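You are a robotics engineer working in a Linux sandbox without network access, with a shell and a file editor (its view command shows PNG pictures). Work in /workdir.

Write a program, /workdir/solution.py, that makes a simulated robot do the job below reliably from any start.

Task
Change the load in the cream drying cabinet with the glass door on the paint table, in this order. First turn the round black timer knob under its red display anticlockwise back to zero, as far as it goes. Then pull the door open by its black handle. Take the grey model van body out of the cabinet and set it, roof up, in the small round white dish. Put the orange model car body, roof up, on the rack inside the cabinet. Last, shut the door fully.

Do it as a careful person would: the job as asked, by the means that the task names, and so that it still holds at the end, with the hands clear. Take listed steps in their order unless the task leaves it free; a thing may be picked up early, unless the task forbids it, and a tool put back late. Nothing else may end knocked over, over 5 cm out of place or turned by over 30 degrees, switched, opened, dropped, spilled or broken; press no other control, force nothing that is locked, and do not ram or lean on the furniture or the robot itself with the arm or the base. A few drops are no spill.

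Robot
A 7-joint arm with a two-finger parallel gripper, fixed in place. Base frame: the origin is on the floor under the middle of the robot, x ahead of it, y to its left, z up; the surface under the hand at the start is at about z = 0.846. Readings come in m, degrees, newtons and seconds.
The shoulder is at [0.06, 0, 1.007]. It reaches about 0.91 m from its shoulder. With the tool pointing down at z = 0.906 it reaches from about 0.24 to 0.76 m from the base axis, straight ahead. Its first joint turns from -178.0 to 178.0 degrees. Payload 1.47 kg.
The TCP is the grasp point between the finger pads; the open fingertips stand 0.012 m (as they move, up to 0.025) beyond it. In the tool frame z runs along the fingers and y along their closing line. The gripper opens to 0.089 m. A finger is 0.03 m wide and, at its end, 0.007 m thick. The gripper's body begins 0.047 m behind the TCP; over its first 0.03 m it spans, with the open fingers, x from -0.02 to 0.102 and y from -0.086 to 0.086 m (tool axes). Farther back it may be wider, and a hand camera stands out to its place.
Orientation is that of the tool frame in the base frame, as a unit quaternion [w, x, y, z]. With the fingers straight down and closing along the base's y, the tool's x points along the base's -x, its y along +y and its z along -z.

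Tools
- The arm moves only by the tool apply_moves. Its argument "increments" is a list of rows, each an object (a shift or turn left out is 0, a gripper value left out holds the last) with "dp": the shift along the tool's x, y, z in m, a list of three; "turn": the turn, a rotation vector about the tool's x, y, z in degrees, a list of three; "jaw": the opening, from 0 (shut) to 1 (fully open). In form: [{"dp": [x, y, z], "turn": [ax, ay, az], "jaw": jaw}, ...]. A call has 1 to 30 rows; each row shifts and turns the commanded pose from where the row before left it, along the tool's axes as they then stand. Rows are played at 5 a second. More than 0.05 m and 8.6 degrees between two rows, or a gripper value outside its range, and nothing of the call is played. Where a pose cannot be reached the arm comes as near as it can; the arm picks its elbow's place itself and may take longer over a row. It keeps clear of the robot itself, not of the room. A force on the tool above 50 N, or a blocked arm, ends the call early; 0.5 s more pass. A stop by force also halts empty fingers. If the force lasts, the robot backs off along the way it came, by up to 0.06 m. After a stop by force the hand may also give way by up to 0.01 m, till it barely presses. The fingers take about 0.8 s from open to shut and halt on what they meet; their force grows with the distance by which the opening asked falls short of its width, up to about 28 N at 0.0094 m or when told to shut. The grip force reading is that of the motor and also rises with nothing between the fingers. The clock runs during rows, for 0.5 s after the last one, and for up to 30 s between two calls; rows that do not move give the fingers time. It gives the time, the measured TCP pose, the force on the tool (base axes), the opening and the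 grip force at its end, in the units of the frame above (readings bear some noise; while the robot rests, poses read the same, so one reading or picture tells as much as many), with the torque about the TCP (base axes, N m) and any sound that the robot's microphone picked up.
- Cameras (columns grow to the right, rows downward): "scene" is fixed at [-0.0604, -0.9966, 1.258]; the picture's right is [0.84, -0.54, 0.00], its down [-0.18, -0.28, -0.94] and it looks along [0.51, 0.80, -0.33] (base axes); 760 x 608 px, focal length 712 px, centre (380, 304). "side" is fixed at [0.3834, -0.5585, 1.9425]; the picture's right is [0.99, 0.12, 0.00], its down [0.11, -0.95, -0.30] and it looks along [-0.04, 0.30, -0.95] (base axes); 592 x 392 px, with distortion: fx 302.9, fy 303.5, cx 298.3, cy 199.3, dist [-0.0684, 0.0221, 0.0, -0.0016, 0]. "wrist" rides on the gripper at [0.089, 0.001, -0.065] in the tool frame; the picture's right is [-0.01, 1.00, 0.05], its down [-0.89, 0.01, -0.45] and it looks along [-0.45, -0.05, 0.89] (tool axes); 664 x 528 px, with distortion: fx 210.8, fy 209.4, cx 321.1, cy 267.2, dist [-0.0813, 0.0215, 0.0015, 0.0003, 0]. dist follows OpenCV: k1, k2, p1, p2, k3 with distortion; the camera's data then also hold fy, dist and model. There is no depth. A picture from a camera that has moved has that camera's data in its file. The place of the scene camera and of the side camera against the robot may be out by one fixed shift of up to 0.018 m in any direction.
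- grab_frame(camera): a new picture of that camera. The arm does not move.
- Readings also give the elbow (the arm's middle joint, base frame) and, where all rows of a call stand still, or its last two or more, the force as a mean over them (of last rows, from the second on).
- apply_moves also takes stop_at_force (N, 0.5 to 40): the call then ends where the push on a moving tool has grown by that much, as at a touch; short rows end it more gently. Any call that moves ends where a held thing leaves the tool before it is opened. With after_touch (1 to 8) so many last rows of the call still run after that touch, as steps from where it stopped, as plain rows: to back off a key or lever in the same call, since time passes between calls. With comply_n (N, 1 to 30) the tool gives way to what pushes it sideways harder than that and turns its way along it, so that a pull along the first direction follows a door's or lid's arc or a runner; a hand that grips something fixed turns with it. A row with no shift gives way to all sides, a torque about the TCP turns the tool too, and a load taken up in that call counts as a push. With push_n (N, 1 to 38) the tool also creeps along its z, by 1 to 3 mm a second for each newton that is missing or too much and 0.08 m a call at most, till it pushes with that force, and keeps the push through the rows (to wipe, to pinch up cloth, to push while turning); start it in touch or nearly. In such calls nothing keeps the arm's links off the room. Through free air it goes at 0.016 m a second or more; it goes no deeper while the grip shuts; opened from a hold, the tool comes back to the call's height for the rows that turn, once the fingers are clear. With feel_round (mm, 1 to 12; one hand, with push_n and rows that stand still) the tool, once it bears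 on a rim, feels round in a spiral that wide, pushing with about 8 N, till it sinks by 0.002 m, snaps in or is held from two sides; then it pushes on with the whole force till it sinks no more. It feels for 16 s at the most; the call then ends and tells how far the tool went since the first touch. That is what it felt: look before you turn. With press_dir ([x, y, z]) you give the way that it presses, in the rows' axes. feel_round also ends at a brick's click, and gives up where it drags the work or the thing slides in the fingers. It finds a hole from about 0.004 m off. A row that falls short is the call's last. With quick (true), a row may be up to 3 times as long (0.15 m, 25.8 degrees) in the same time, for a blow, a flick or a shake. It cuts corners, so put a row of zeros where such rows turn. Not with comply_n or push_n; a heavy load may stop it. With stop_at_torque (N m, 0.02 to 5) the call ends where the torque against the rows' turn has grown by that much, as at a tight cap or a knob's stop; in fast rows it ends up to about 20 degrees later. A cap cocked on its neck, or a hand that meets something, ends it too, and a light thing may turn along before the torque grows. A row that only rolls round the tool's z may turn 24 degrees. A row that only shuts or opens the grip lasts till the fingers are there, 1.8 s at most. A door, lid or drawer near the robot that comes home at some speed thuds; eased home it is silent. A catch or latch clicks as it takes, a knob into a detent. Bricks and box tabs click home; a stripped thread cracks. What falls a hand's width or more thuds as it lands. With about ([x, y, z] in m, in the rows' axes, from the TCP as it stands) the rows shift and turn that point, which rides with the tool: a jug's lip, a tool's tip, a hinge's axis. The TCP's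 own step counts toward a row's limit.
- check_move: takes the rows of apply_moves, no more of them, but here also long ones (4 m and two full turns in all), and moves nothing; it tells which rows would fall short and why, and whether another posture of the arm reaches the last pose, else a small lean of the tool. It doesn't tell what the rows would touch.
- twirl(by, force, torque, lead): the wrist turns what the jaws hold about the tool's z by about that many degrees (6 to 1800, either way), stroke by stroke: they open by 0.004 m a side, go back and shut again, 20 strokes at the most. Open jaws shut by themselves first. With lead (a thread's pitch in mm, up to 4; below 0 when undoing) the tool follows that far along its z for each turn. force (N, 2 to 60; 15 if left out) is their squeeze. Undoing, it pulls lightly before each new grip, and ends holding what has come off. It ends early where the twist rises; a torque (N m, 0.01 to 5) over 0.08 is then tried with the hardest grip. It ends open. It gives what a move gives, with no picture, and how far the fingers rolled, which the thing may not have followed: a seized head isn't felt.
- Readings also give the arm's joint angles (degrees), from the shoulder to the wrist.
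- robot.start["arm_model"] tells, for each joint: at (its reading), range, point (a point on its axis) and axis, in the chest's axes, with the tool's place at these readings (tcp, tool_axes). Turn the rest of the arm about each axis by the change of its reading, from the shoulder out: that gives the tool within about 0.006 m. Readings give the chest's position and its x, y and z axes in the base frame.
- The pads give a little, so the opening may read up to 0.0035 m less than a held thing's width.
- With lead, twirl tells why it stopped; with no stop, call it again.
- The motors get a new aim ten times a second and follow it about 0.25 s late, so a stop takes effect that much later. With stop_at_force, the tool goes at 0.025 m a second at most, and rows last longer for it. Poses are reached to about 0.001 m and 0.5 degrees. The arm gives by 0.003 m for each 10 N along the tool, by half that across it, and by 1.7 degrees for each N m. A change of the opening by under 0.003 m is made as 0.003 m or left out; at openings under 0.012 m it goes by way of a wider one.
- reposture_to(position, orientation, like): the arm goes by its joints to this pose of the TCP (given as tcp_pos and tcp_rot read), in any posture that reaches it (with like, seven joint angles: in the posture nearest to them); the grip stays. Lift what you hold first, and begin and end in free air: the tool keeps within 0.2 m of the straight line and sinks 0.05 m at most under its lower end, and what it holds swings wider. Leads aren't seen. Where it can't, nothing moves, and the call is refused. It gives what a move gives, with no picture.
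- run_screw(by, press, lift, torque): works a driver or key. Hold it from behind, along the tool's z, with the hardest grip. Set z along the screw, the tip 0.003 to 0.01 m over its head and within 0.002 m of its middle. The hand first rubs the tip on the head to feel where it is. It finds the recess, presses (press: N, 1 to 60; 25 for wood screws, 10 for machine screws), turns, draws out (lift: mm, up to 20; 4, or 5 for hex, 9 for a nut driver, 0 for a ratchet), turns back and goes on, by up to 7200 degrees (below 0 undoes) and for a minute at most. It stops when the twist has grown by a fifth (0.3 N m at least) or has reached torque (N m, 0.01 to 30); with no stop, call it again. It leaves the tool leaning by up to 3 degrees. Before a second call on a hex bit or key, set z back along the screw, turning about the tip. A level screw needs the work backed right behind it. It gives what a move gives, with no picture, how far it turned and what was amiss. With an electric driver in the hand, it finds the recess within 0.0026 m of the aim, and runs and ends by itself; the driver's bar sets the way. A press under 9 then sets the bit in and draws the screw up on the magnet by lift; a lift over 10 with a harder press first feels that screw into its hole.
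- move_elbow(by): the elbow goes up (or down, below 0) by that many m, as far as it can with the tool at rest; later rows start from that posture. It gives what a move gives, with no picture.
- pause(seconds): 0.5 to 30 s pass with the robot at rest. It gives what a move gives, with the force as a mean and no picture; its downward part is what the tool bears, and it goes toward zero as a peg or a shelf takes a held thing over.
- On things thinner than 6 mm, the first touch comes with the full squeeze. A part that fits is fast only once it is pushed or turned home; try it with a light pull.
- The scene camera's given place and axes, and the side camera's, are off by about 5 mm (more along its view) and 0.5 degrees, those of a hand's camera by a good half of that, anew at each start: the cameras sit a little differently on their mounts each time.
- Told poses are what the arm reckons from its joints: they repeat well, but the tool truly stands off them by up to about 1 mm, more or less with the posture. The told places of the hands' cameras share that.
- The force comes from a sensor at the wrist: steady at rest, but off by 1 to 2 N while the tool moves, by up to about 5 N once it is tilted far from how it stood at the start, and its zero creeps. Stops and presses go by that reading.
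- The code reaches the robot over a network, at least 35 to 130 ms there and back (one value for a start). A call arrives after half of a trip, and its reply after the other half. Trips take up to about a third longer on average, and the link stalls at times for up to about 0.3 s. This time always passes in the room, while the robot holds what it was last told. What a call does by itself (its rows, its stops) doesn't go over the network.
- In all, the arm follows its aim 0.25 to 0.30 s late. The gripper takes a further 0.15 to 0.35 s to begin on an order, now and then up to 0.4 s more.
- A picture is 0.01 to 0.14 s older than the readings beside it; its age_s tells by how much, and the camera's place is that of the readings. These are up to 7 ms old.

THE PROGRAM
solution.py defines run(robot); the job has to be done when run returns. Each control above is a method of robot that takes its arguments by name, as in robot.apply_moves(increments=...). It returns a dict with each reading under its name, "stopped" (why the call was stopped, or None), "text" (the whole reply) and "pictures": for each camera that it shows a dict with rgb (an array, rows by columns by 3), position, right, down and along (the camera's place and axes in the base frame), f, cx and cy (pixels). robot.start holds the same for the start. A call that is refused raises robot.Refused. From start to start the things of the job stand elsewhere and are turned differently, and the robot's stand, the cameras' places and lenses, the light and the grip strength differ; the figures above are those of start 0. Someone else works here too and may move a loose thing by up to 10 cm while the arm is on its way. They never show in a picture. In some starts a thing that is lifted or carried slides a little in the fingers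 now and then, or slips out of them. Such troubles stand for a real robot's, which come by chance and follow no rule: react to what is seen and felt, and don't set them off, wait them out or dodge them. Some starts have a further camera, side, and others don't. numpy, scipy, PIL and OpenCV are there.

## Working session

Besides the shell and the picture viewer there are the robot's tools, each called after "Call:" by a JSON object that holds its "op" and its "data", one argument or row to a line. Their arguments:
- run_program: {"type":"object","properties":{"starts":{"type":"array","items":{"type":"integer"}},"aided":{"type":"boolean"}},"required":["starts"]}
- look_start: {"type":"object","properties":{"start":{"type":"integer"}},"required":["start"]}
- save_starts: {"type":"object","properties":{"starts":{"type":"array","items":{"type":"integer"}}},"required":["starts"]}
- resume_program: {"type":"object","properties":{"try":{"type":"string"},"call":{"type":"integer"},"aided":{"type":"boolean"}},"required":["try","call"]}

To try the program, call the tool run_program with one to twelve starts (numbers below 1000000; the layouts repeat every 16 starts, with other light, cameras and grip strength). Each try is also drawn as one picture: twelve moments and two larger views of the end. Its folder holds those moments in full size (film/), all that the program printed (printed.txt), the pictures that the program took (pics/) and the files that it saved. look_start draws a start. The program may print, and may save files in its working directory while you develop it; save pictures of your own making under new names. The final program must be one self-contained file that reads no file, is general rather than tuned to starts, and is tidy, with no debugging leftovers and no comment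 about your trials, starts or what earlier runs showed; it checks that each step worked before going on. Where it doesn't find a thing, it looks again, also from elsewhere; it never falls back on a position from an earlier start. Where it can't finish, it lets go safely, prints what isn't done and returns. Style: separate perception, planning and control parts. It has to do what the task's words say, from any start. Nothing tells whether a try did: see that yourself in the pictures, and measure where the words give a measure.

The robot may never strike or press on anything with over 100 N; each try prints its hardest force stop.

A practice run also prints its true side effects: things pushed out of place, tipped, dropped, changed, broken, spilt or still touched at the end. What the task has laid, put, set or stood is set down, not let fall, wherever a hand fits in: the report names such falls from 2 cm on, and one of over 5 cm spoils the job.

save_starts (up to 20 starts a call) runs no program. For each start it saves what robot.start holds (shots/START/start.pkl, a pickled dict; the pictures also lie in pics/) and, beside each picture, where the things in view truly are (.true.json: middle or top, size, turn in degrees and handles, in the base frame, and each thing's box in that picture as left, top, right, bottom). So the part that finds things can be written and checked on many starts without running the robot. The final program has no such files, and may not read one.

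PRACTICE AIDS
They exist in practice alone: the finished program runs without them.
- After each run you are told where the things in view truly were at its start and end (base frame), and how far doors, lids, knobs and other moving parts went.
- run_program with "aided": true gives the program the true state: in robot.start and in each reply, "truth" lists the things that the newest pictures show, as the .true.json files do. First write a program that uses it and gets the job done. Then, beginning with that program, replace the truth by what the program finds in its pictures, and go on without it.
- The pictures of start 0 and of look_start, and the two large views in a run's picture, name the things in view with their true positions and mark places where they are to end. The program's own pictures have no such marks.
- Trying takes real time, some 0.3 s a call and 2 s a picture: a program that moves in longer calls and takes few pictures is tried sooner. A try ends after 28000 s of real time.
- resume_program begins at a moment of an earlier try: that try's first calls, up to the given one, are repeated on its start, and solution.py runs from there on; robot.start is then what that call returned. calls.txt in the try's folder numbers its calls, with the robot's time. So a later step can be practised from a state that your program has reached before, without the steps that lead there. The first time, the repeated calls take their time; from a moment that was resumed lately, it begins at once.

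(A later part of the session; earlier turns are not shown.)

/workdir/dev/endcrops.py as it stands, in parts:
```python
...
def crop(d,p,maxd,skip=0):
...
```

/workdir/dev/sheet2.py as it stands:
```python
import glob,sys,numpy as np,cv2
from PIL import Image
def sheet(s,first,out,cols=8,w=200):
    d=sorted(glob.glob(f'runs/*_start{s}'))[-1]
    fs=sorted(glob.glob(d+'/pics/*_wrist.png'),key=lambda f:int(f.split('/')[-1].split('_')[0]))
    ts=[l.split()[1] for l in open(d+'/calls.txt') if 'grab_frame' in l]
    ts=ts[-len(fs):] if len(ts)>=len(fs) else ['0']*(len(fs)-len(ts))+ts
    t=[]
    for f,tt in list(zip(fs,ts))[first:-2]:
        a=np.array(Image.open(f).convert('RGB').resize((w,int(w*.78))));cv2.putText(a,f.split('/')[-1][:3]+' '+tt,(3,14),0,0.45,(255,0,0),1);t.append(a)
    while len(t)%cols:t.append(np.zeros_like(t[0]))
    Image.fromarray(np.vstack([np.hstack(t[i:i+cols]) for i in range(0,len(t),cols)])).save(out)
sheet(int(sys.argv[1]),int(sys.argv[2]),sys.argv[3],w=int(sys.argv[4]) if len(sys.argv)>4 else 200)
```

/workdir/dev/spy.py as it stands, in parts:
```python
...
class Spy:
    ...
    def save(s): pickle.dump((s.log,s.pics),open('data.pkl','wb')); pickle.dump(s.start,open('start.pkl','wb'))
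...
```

```bash
cd /workdir && cat > dev/ends600.py <<'EOF'
import sys,glob,numpy as np,cv2
sys.path.insert(0,'dev')
from endcrops import crop
from PIL import Image
END={600:((0.599,0.169,0.862),(0.423,0.579,0.928)),601:((0.531,-0.374,0.865),(0.76,0.022,0.931)),
602:((0.516,-0.393,0.86),(0.727,0.07,0.925)),603:((0.575,0.129,0.863),(0.541,0.529,0.929)),
604:((0.528,-0.36,0.871),(0.741,-0.007,0.937)),605:((0.021,-0.554,0.861),(0.466,-0.587,0.926)),
606:((0.57,0.016,0.878),(0.553,0.506,0.943)),607:((0.482,0.264,0.872),(0.501,0.55,0.937)),
608:((0.556,-0.586,0.864),(0.701,-0.142,0.93)),609:((0.539,-0.303,0.873),(0.742,0.129,0.939)),
610:((0.064,-0.511,0.877),(0.56,-0.456,0.942)),611:((0.627,-0.173,0.858),(0.625,0.376,0.924)),
612:((0.432,-0.387,0.872),(0.744,-0.028,0.938)),613:((0.087,-0.638,0.863),(0.562,-0.527,0.928)),
614:((0.225,-0.565,0.862),(0.573,-0.501,0.928)),615:((0.508,-0.389,0.873),(0.751,-0.073,0.939))}
t=[]
for s,(v,c) in END.items():
    d=sorted(glob.glob(f'runs/*_start{s}'))[-1]
    a=np.hstack([crop(d,v,0.42),crop(d,c,0.36,2)]); cv2.putText(a,str(s),(3,18),0,0.6,(255,0,0),2); t.append(a)
Image.fromarray(np.vstack([np.hstack(t[i:i+4]) for i in range(0,len(t),4)])).save('view/ends600.png')
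EOF
python dev/ends600.py; python dev/sheet2.py 615 12 view/s615.png; tail -70 runs/044_start615/calls.txt | cut -c1-150
```

```text
85 157.7 s apply_moves
86 158.7 s pause
87 158.7 s grab_frame
88 168.7 s apply_moves
89 169.7 s pause
90 169.8 s grab_frame
91 175.6 s apply_moves
92 176.7 s pause
93 176.7 s grab_frame
94 188.7 s apply_moves
95 190.7 s reposture_to
96 193.3 s apply_moves
97 194.3 s pause
98 194.4 s grab_frame
99 197.8 s apply_moves
100 198.8 s pause
101 198.8 s grab_frame
102 201.0 s apply_moves
103 205.8 s apply_moves
104 210.3 s apply_moves
105 213.2 s apply_moves
106 214.7 s apply_moves
107 217.3 s apply_moves
108 218.7 s apply_moves
109 221.3 s apply_moves
110 222.4 s pause
111 222.4 s grab_frame
112 227.7 s apply_moves
113 228.7 s pause
114 228.8 s grab_frame
115 235.8 s reposture_to
116 237.4 s reposture_to
117 239.8 s reposture_to
118 241.7 s reposture_to
119 243.3 s reposture_to
120 247.0 s apply_moves
121 249.3 s apply_moves
122 250.3 s pause
123 250.4 s grab_frame
124 252.9 s apply_moves
125 255.0 s reposture_to
126 257.1 s reposture_to
127 259.0 s apply_moves
128 260.1 s pause
129 260.1 s grab_frame
130 265.3 s apply_moves
131 266.3 s pause
132 266.4 s grab_frame
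133 270.3 s apply_moves
134 271.3 s pause
135 271.4 s grab_frame
136 274.4 s apply_moves
137 279.0 s reposture_to
138 281.4 s apply_moves
139 282.5 s pause
140 282.5 s grab_frame
141 295.4 s apply_moves
142 297.6 s apply_moves
143 298.6 s pause
144 298.6 s grab_frame
145 300.8 s apply_moves
146 303.6 s apply_moves
147 305.4 s apply_moves
148 312.0 s apply_moves
149 315.9 s apply_moves
150 317.4 s apply_moves
151 318.8 s apply_moves
152 319.8 s pause
153 319.9 s grab_frame
154 322.4 s apply_moves
```

View /workdir/view/ends600.png

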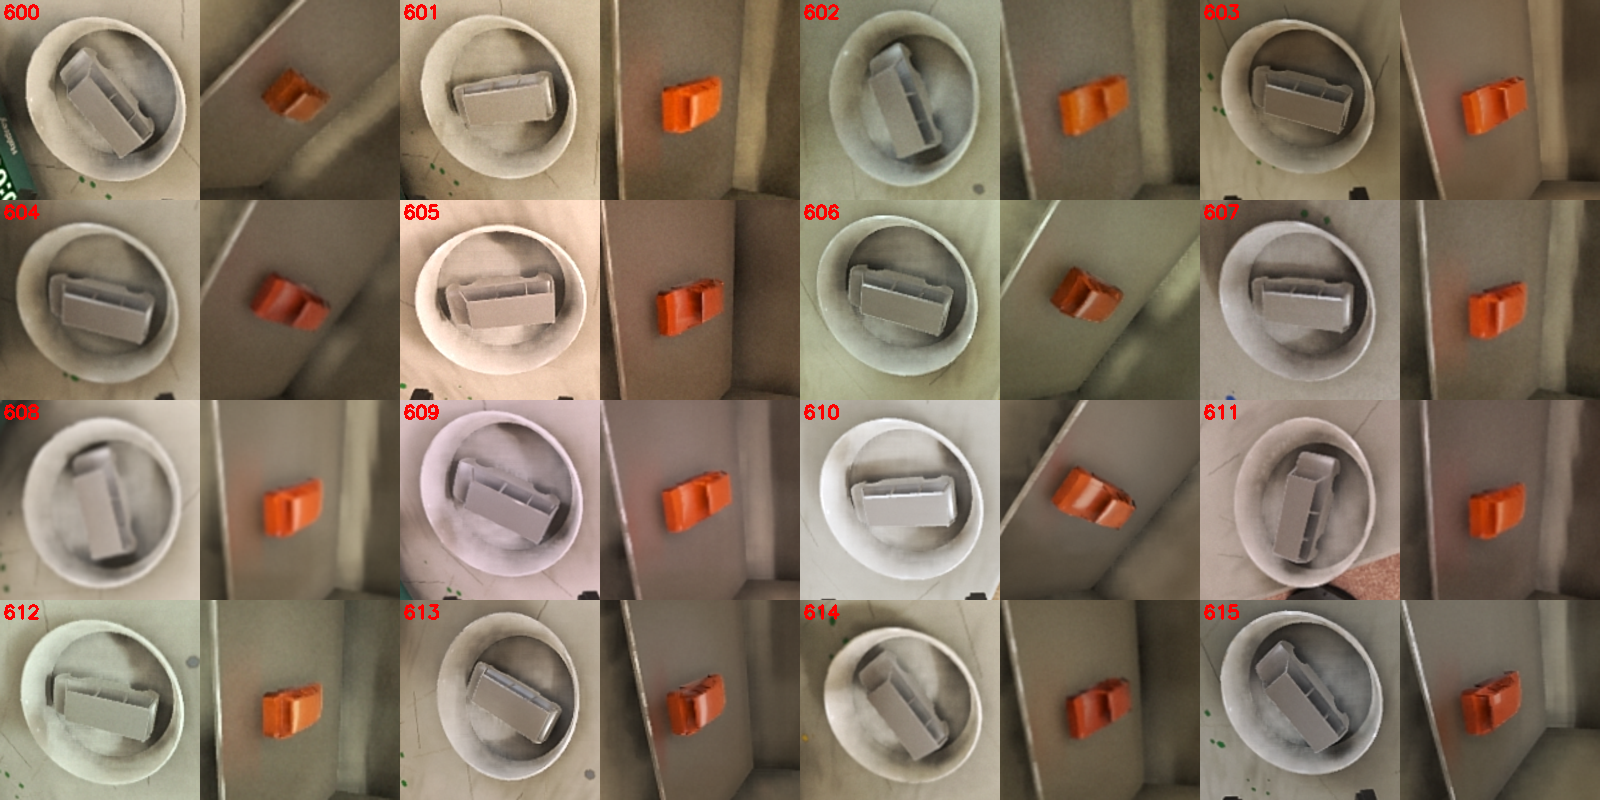

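View /workdir/view/s615.png

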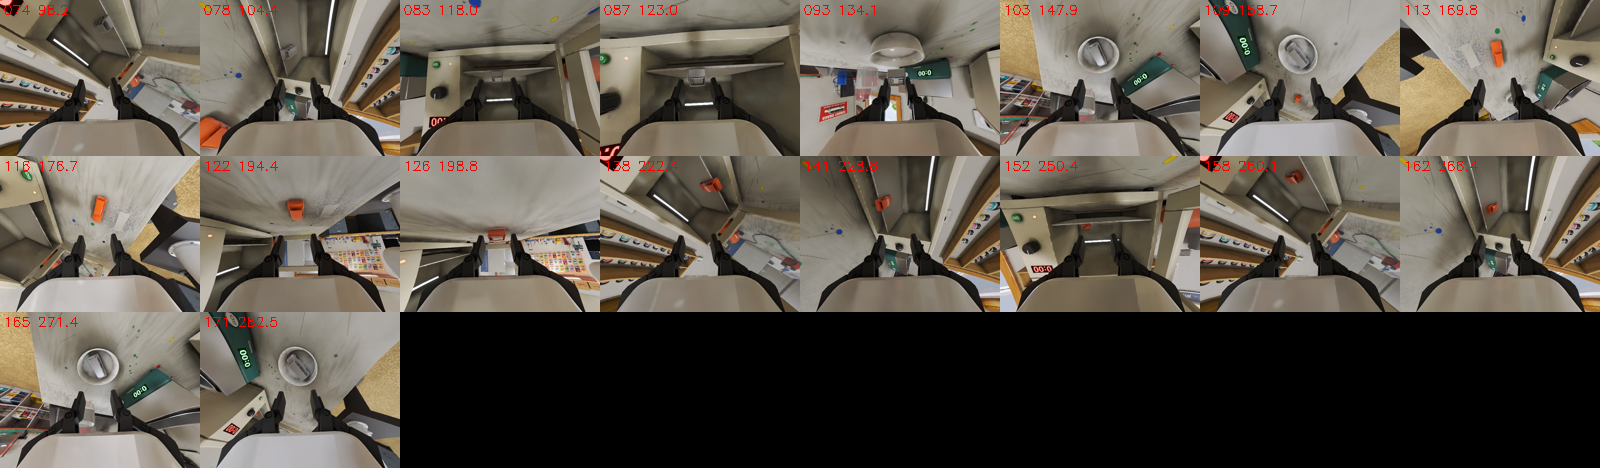

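```bash
cd /workdir && for s in $(seq 600 615); do d=$(ls -d runs/*_start$s | tail -1); echo $s $(grep -c grab_frame $d/calls.txt) $(cat $d/printed.txt | cut -c1-20 | tr '\n' '|'); done; for s in 602 603 605 606 608 609; do python dev/sheet2.py $s 12 view/s$s.png; done; python - <<'EOF'
from PIL import Image
import numpy as np
for name,ss in (('A',(602,603)),('B',(605,606,609))):
    ims=[np.array(Image.open(f'/workdir/view/s{s}.png').convert('RGB')) for s in ss]
    Image.fromarray(np.vstack(ims)).save(f'/workdir/view/sl{name}.png')
EOF
```

```text
600 34
601 34
602 52 The car has slipped |
603 61 The car has slipped |The car has slipped |The car has slipped |
604 34
605 38 The van has slipped |
606 38 The car has slipped |
607 34
608 38
609 42 The car has slipped |The car has slipped |
610 34
611 34
612 34
613 34
614 34
615 33
```

View /workdir/view/slA.png

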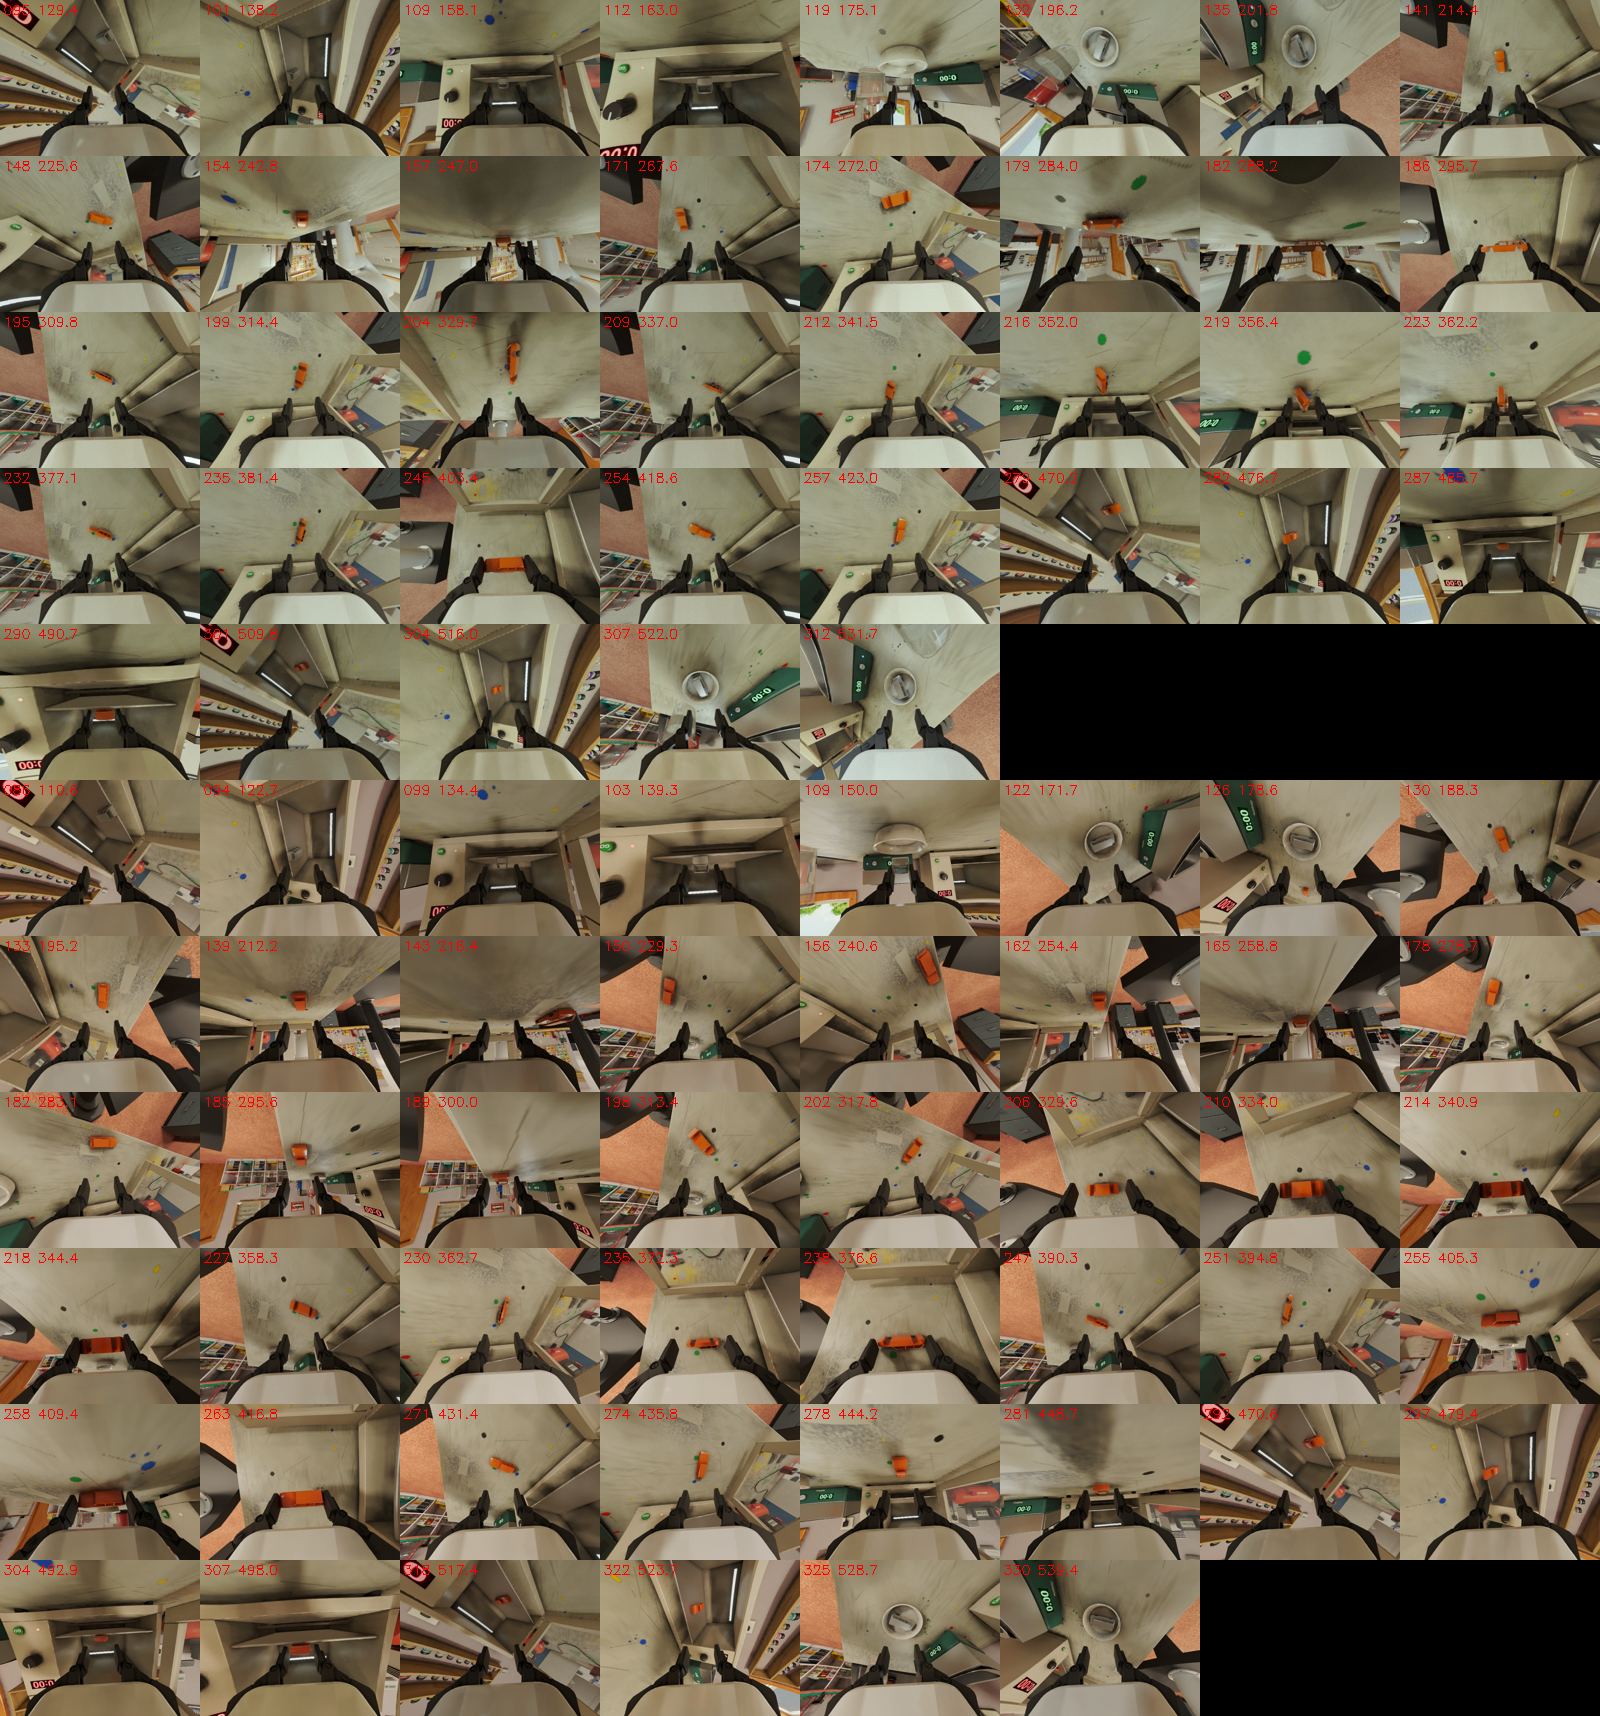

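View /workdir/view/slB.png

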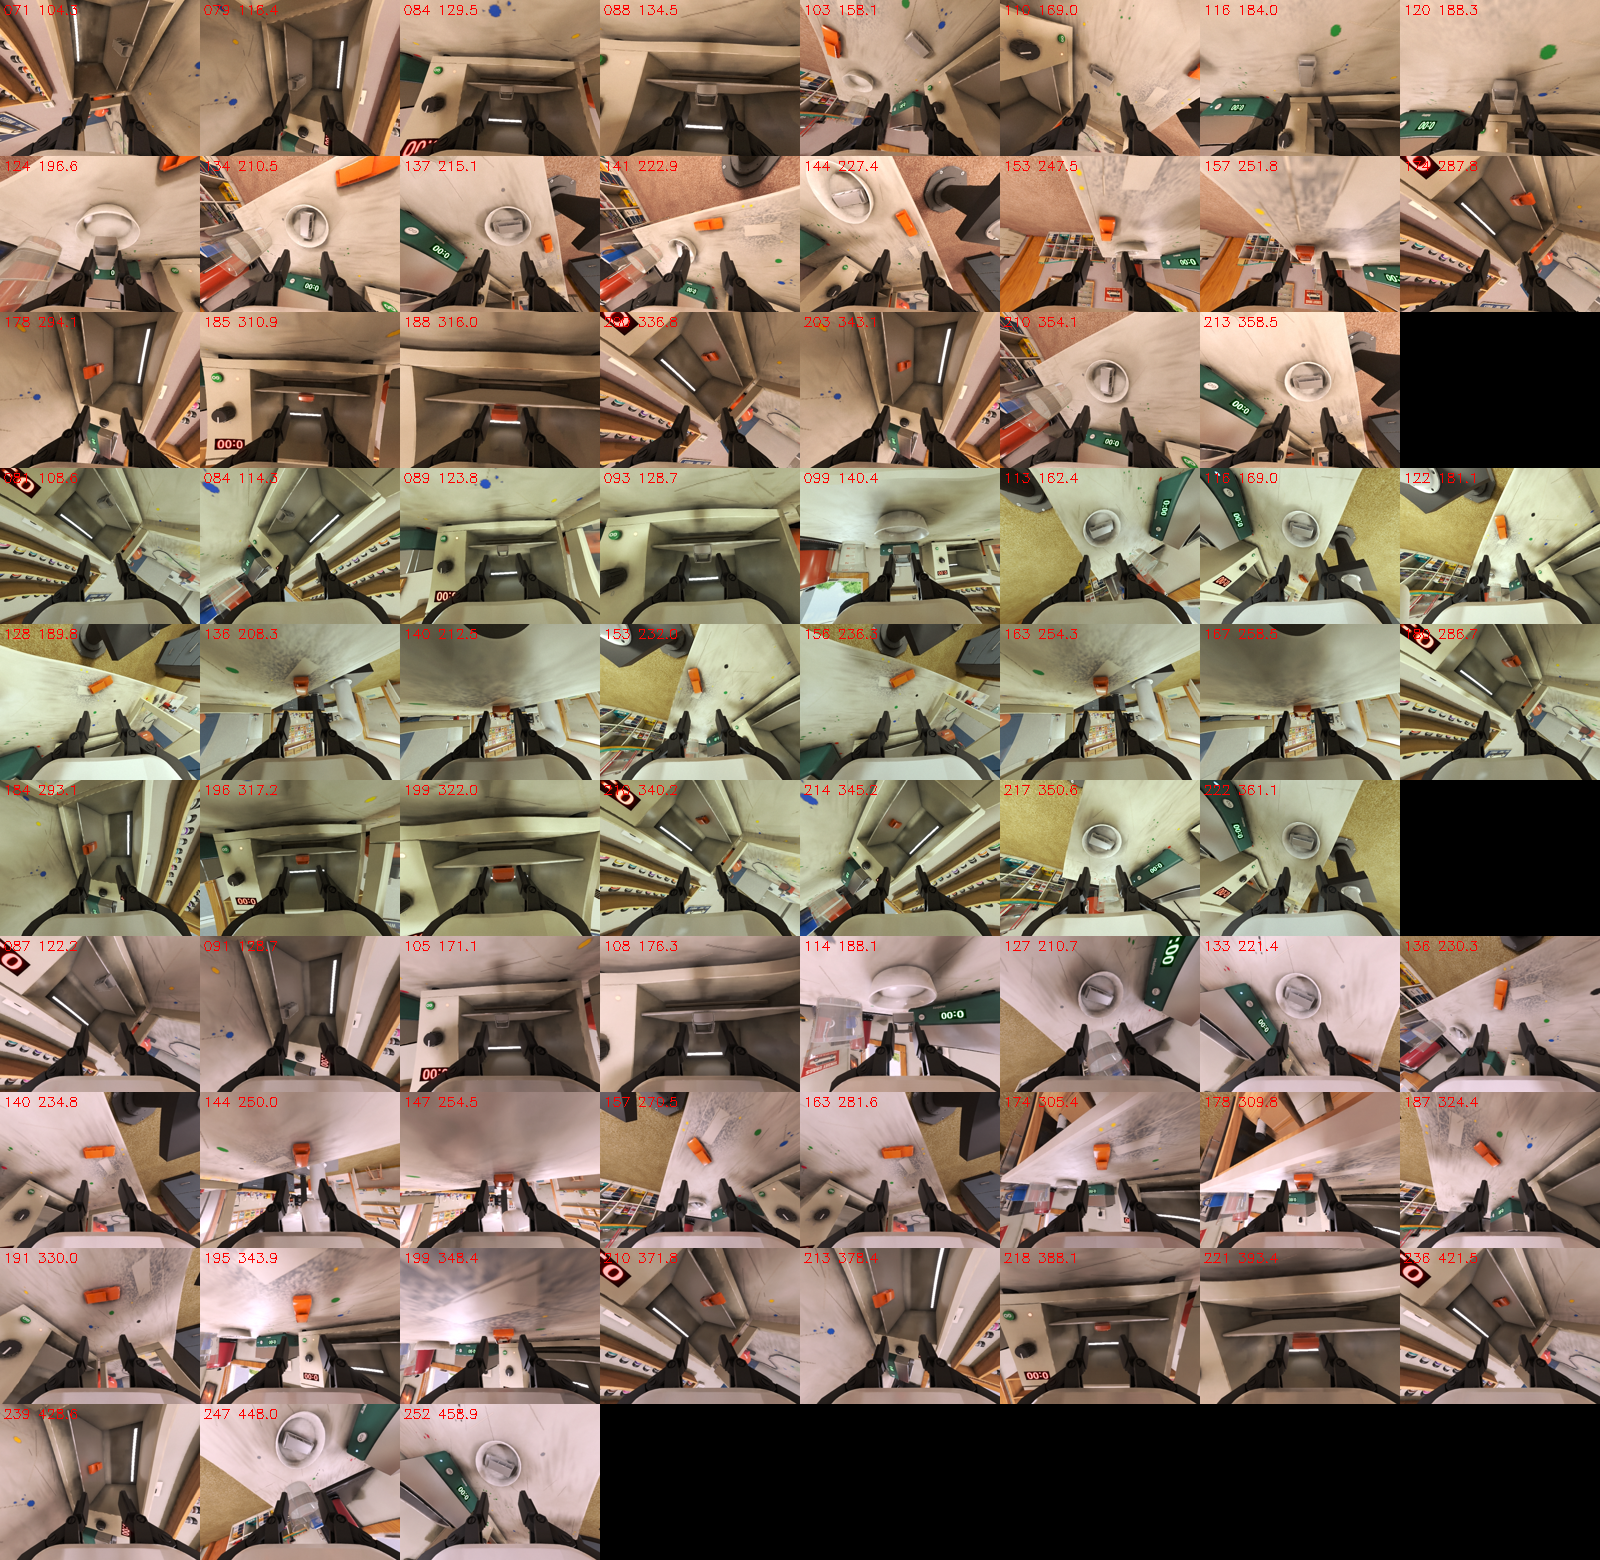

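View /workdir/view/s608.png

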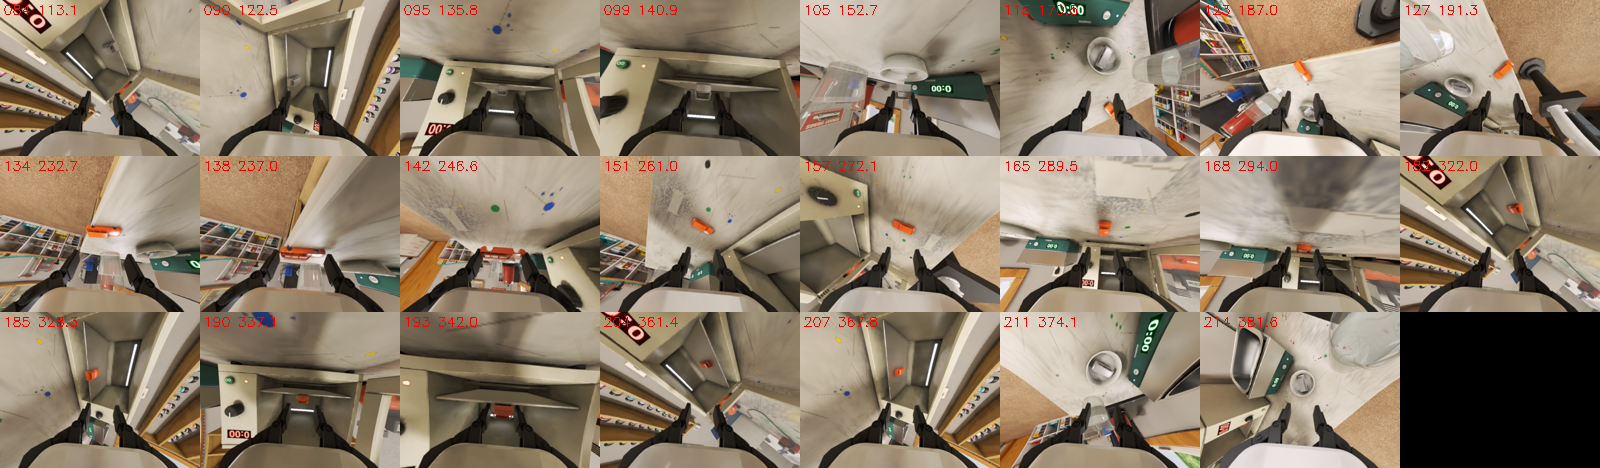

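```bash
cd /workdir && cmp solution.py dev/solution_final_043.py && echo "final build in place" && grep -nEi "pickle|[^_]open\(|truth|debug|trial|earlier run" solution.py; grep -n "^# [A-Z]" solution.py; python -m py_compile solution.py && echo compiles
```

```text
final build in place
25:# Geometry
122:# Shapes of the things
124:# The cabinet's frame has its origin on the table, under the knob and in the plane
254:# Perception
367:# An outline is an array with one row for each short piece of a solid's edges: the piece's
369:# Where the normals' product is large, the edge is blunt and shows only against the background.
784:# Planning
1441:# Control
1772:# The job
compiles
```

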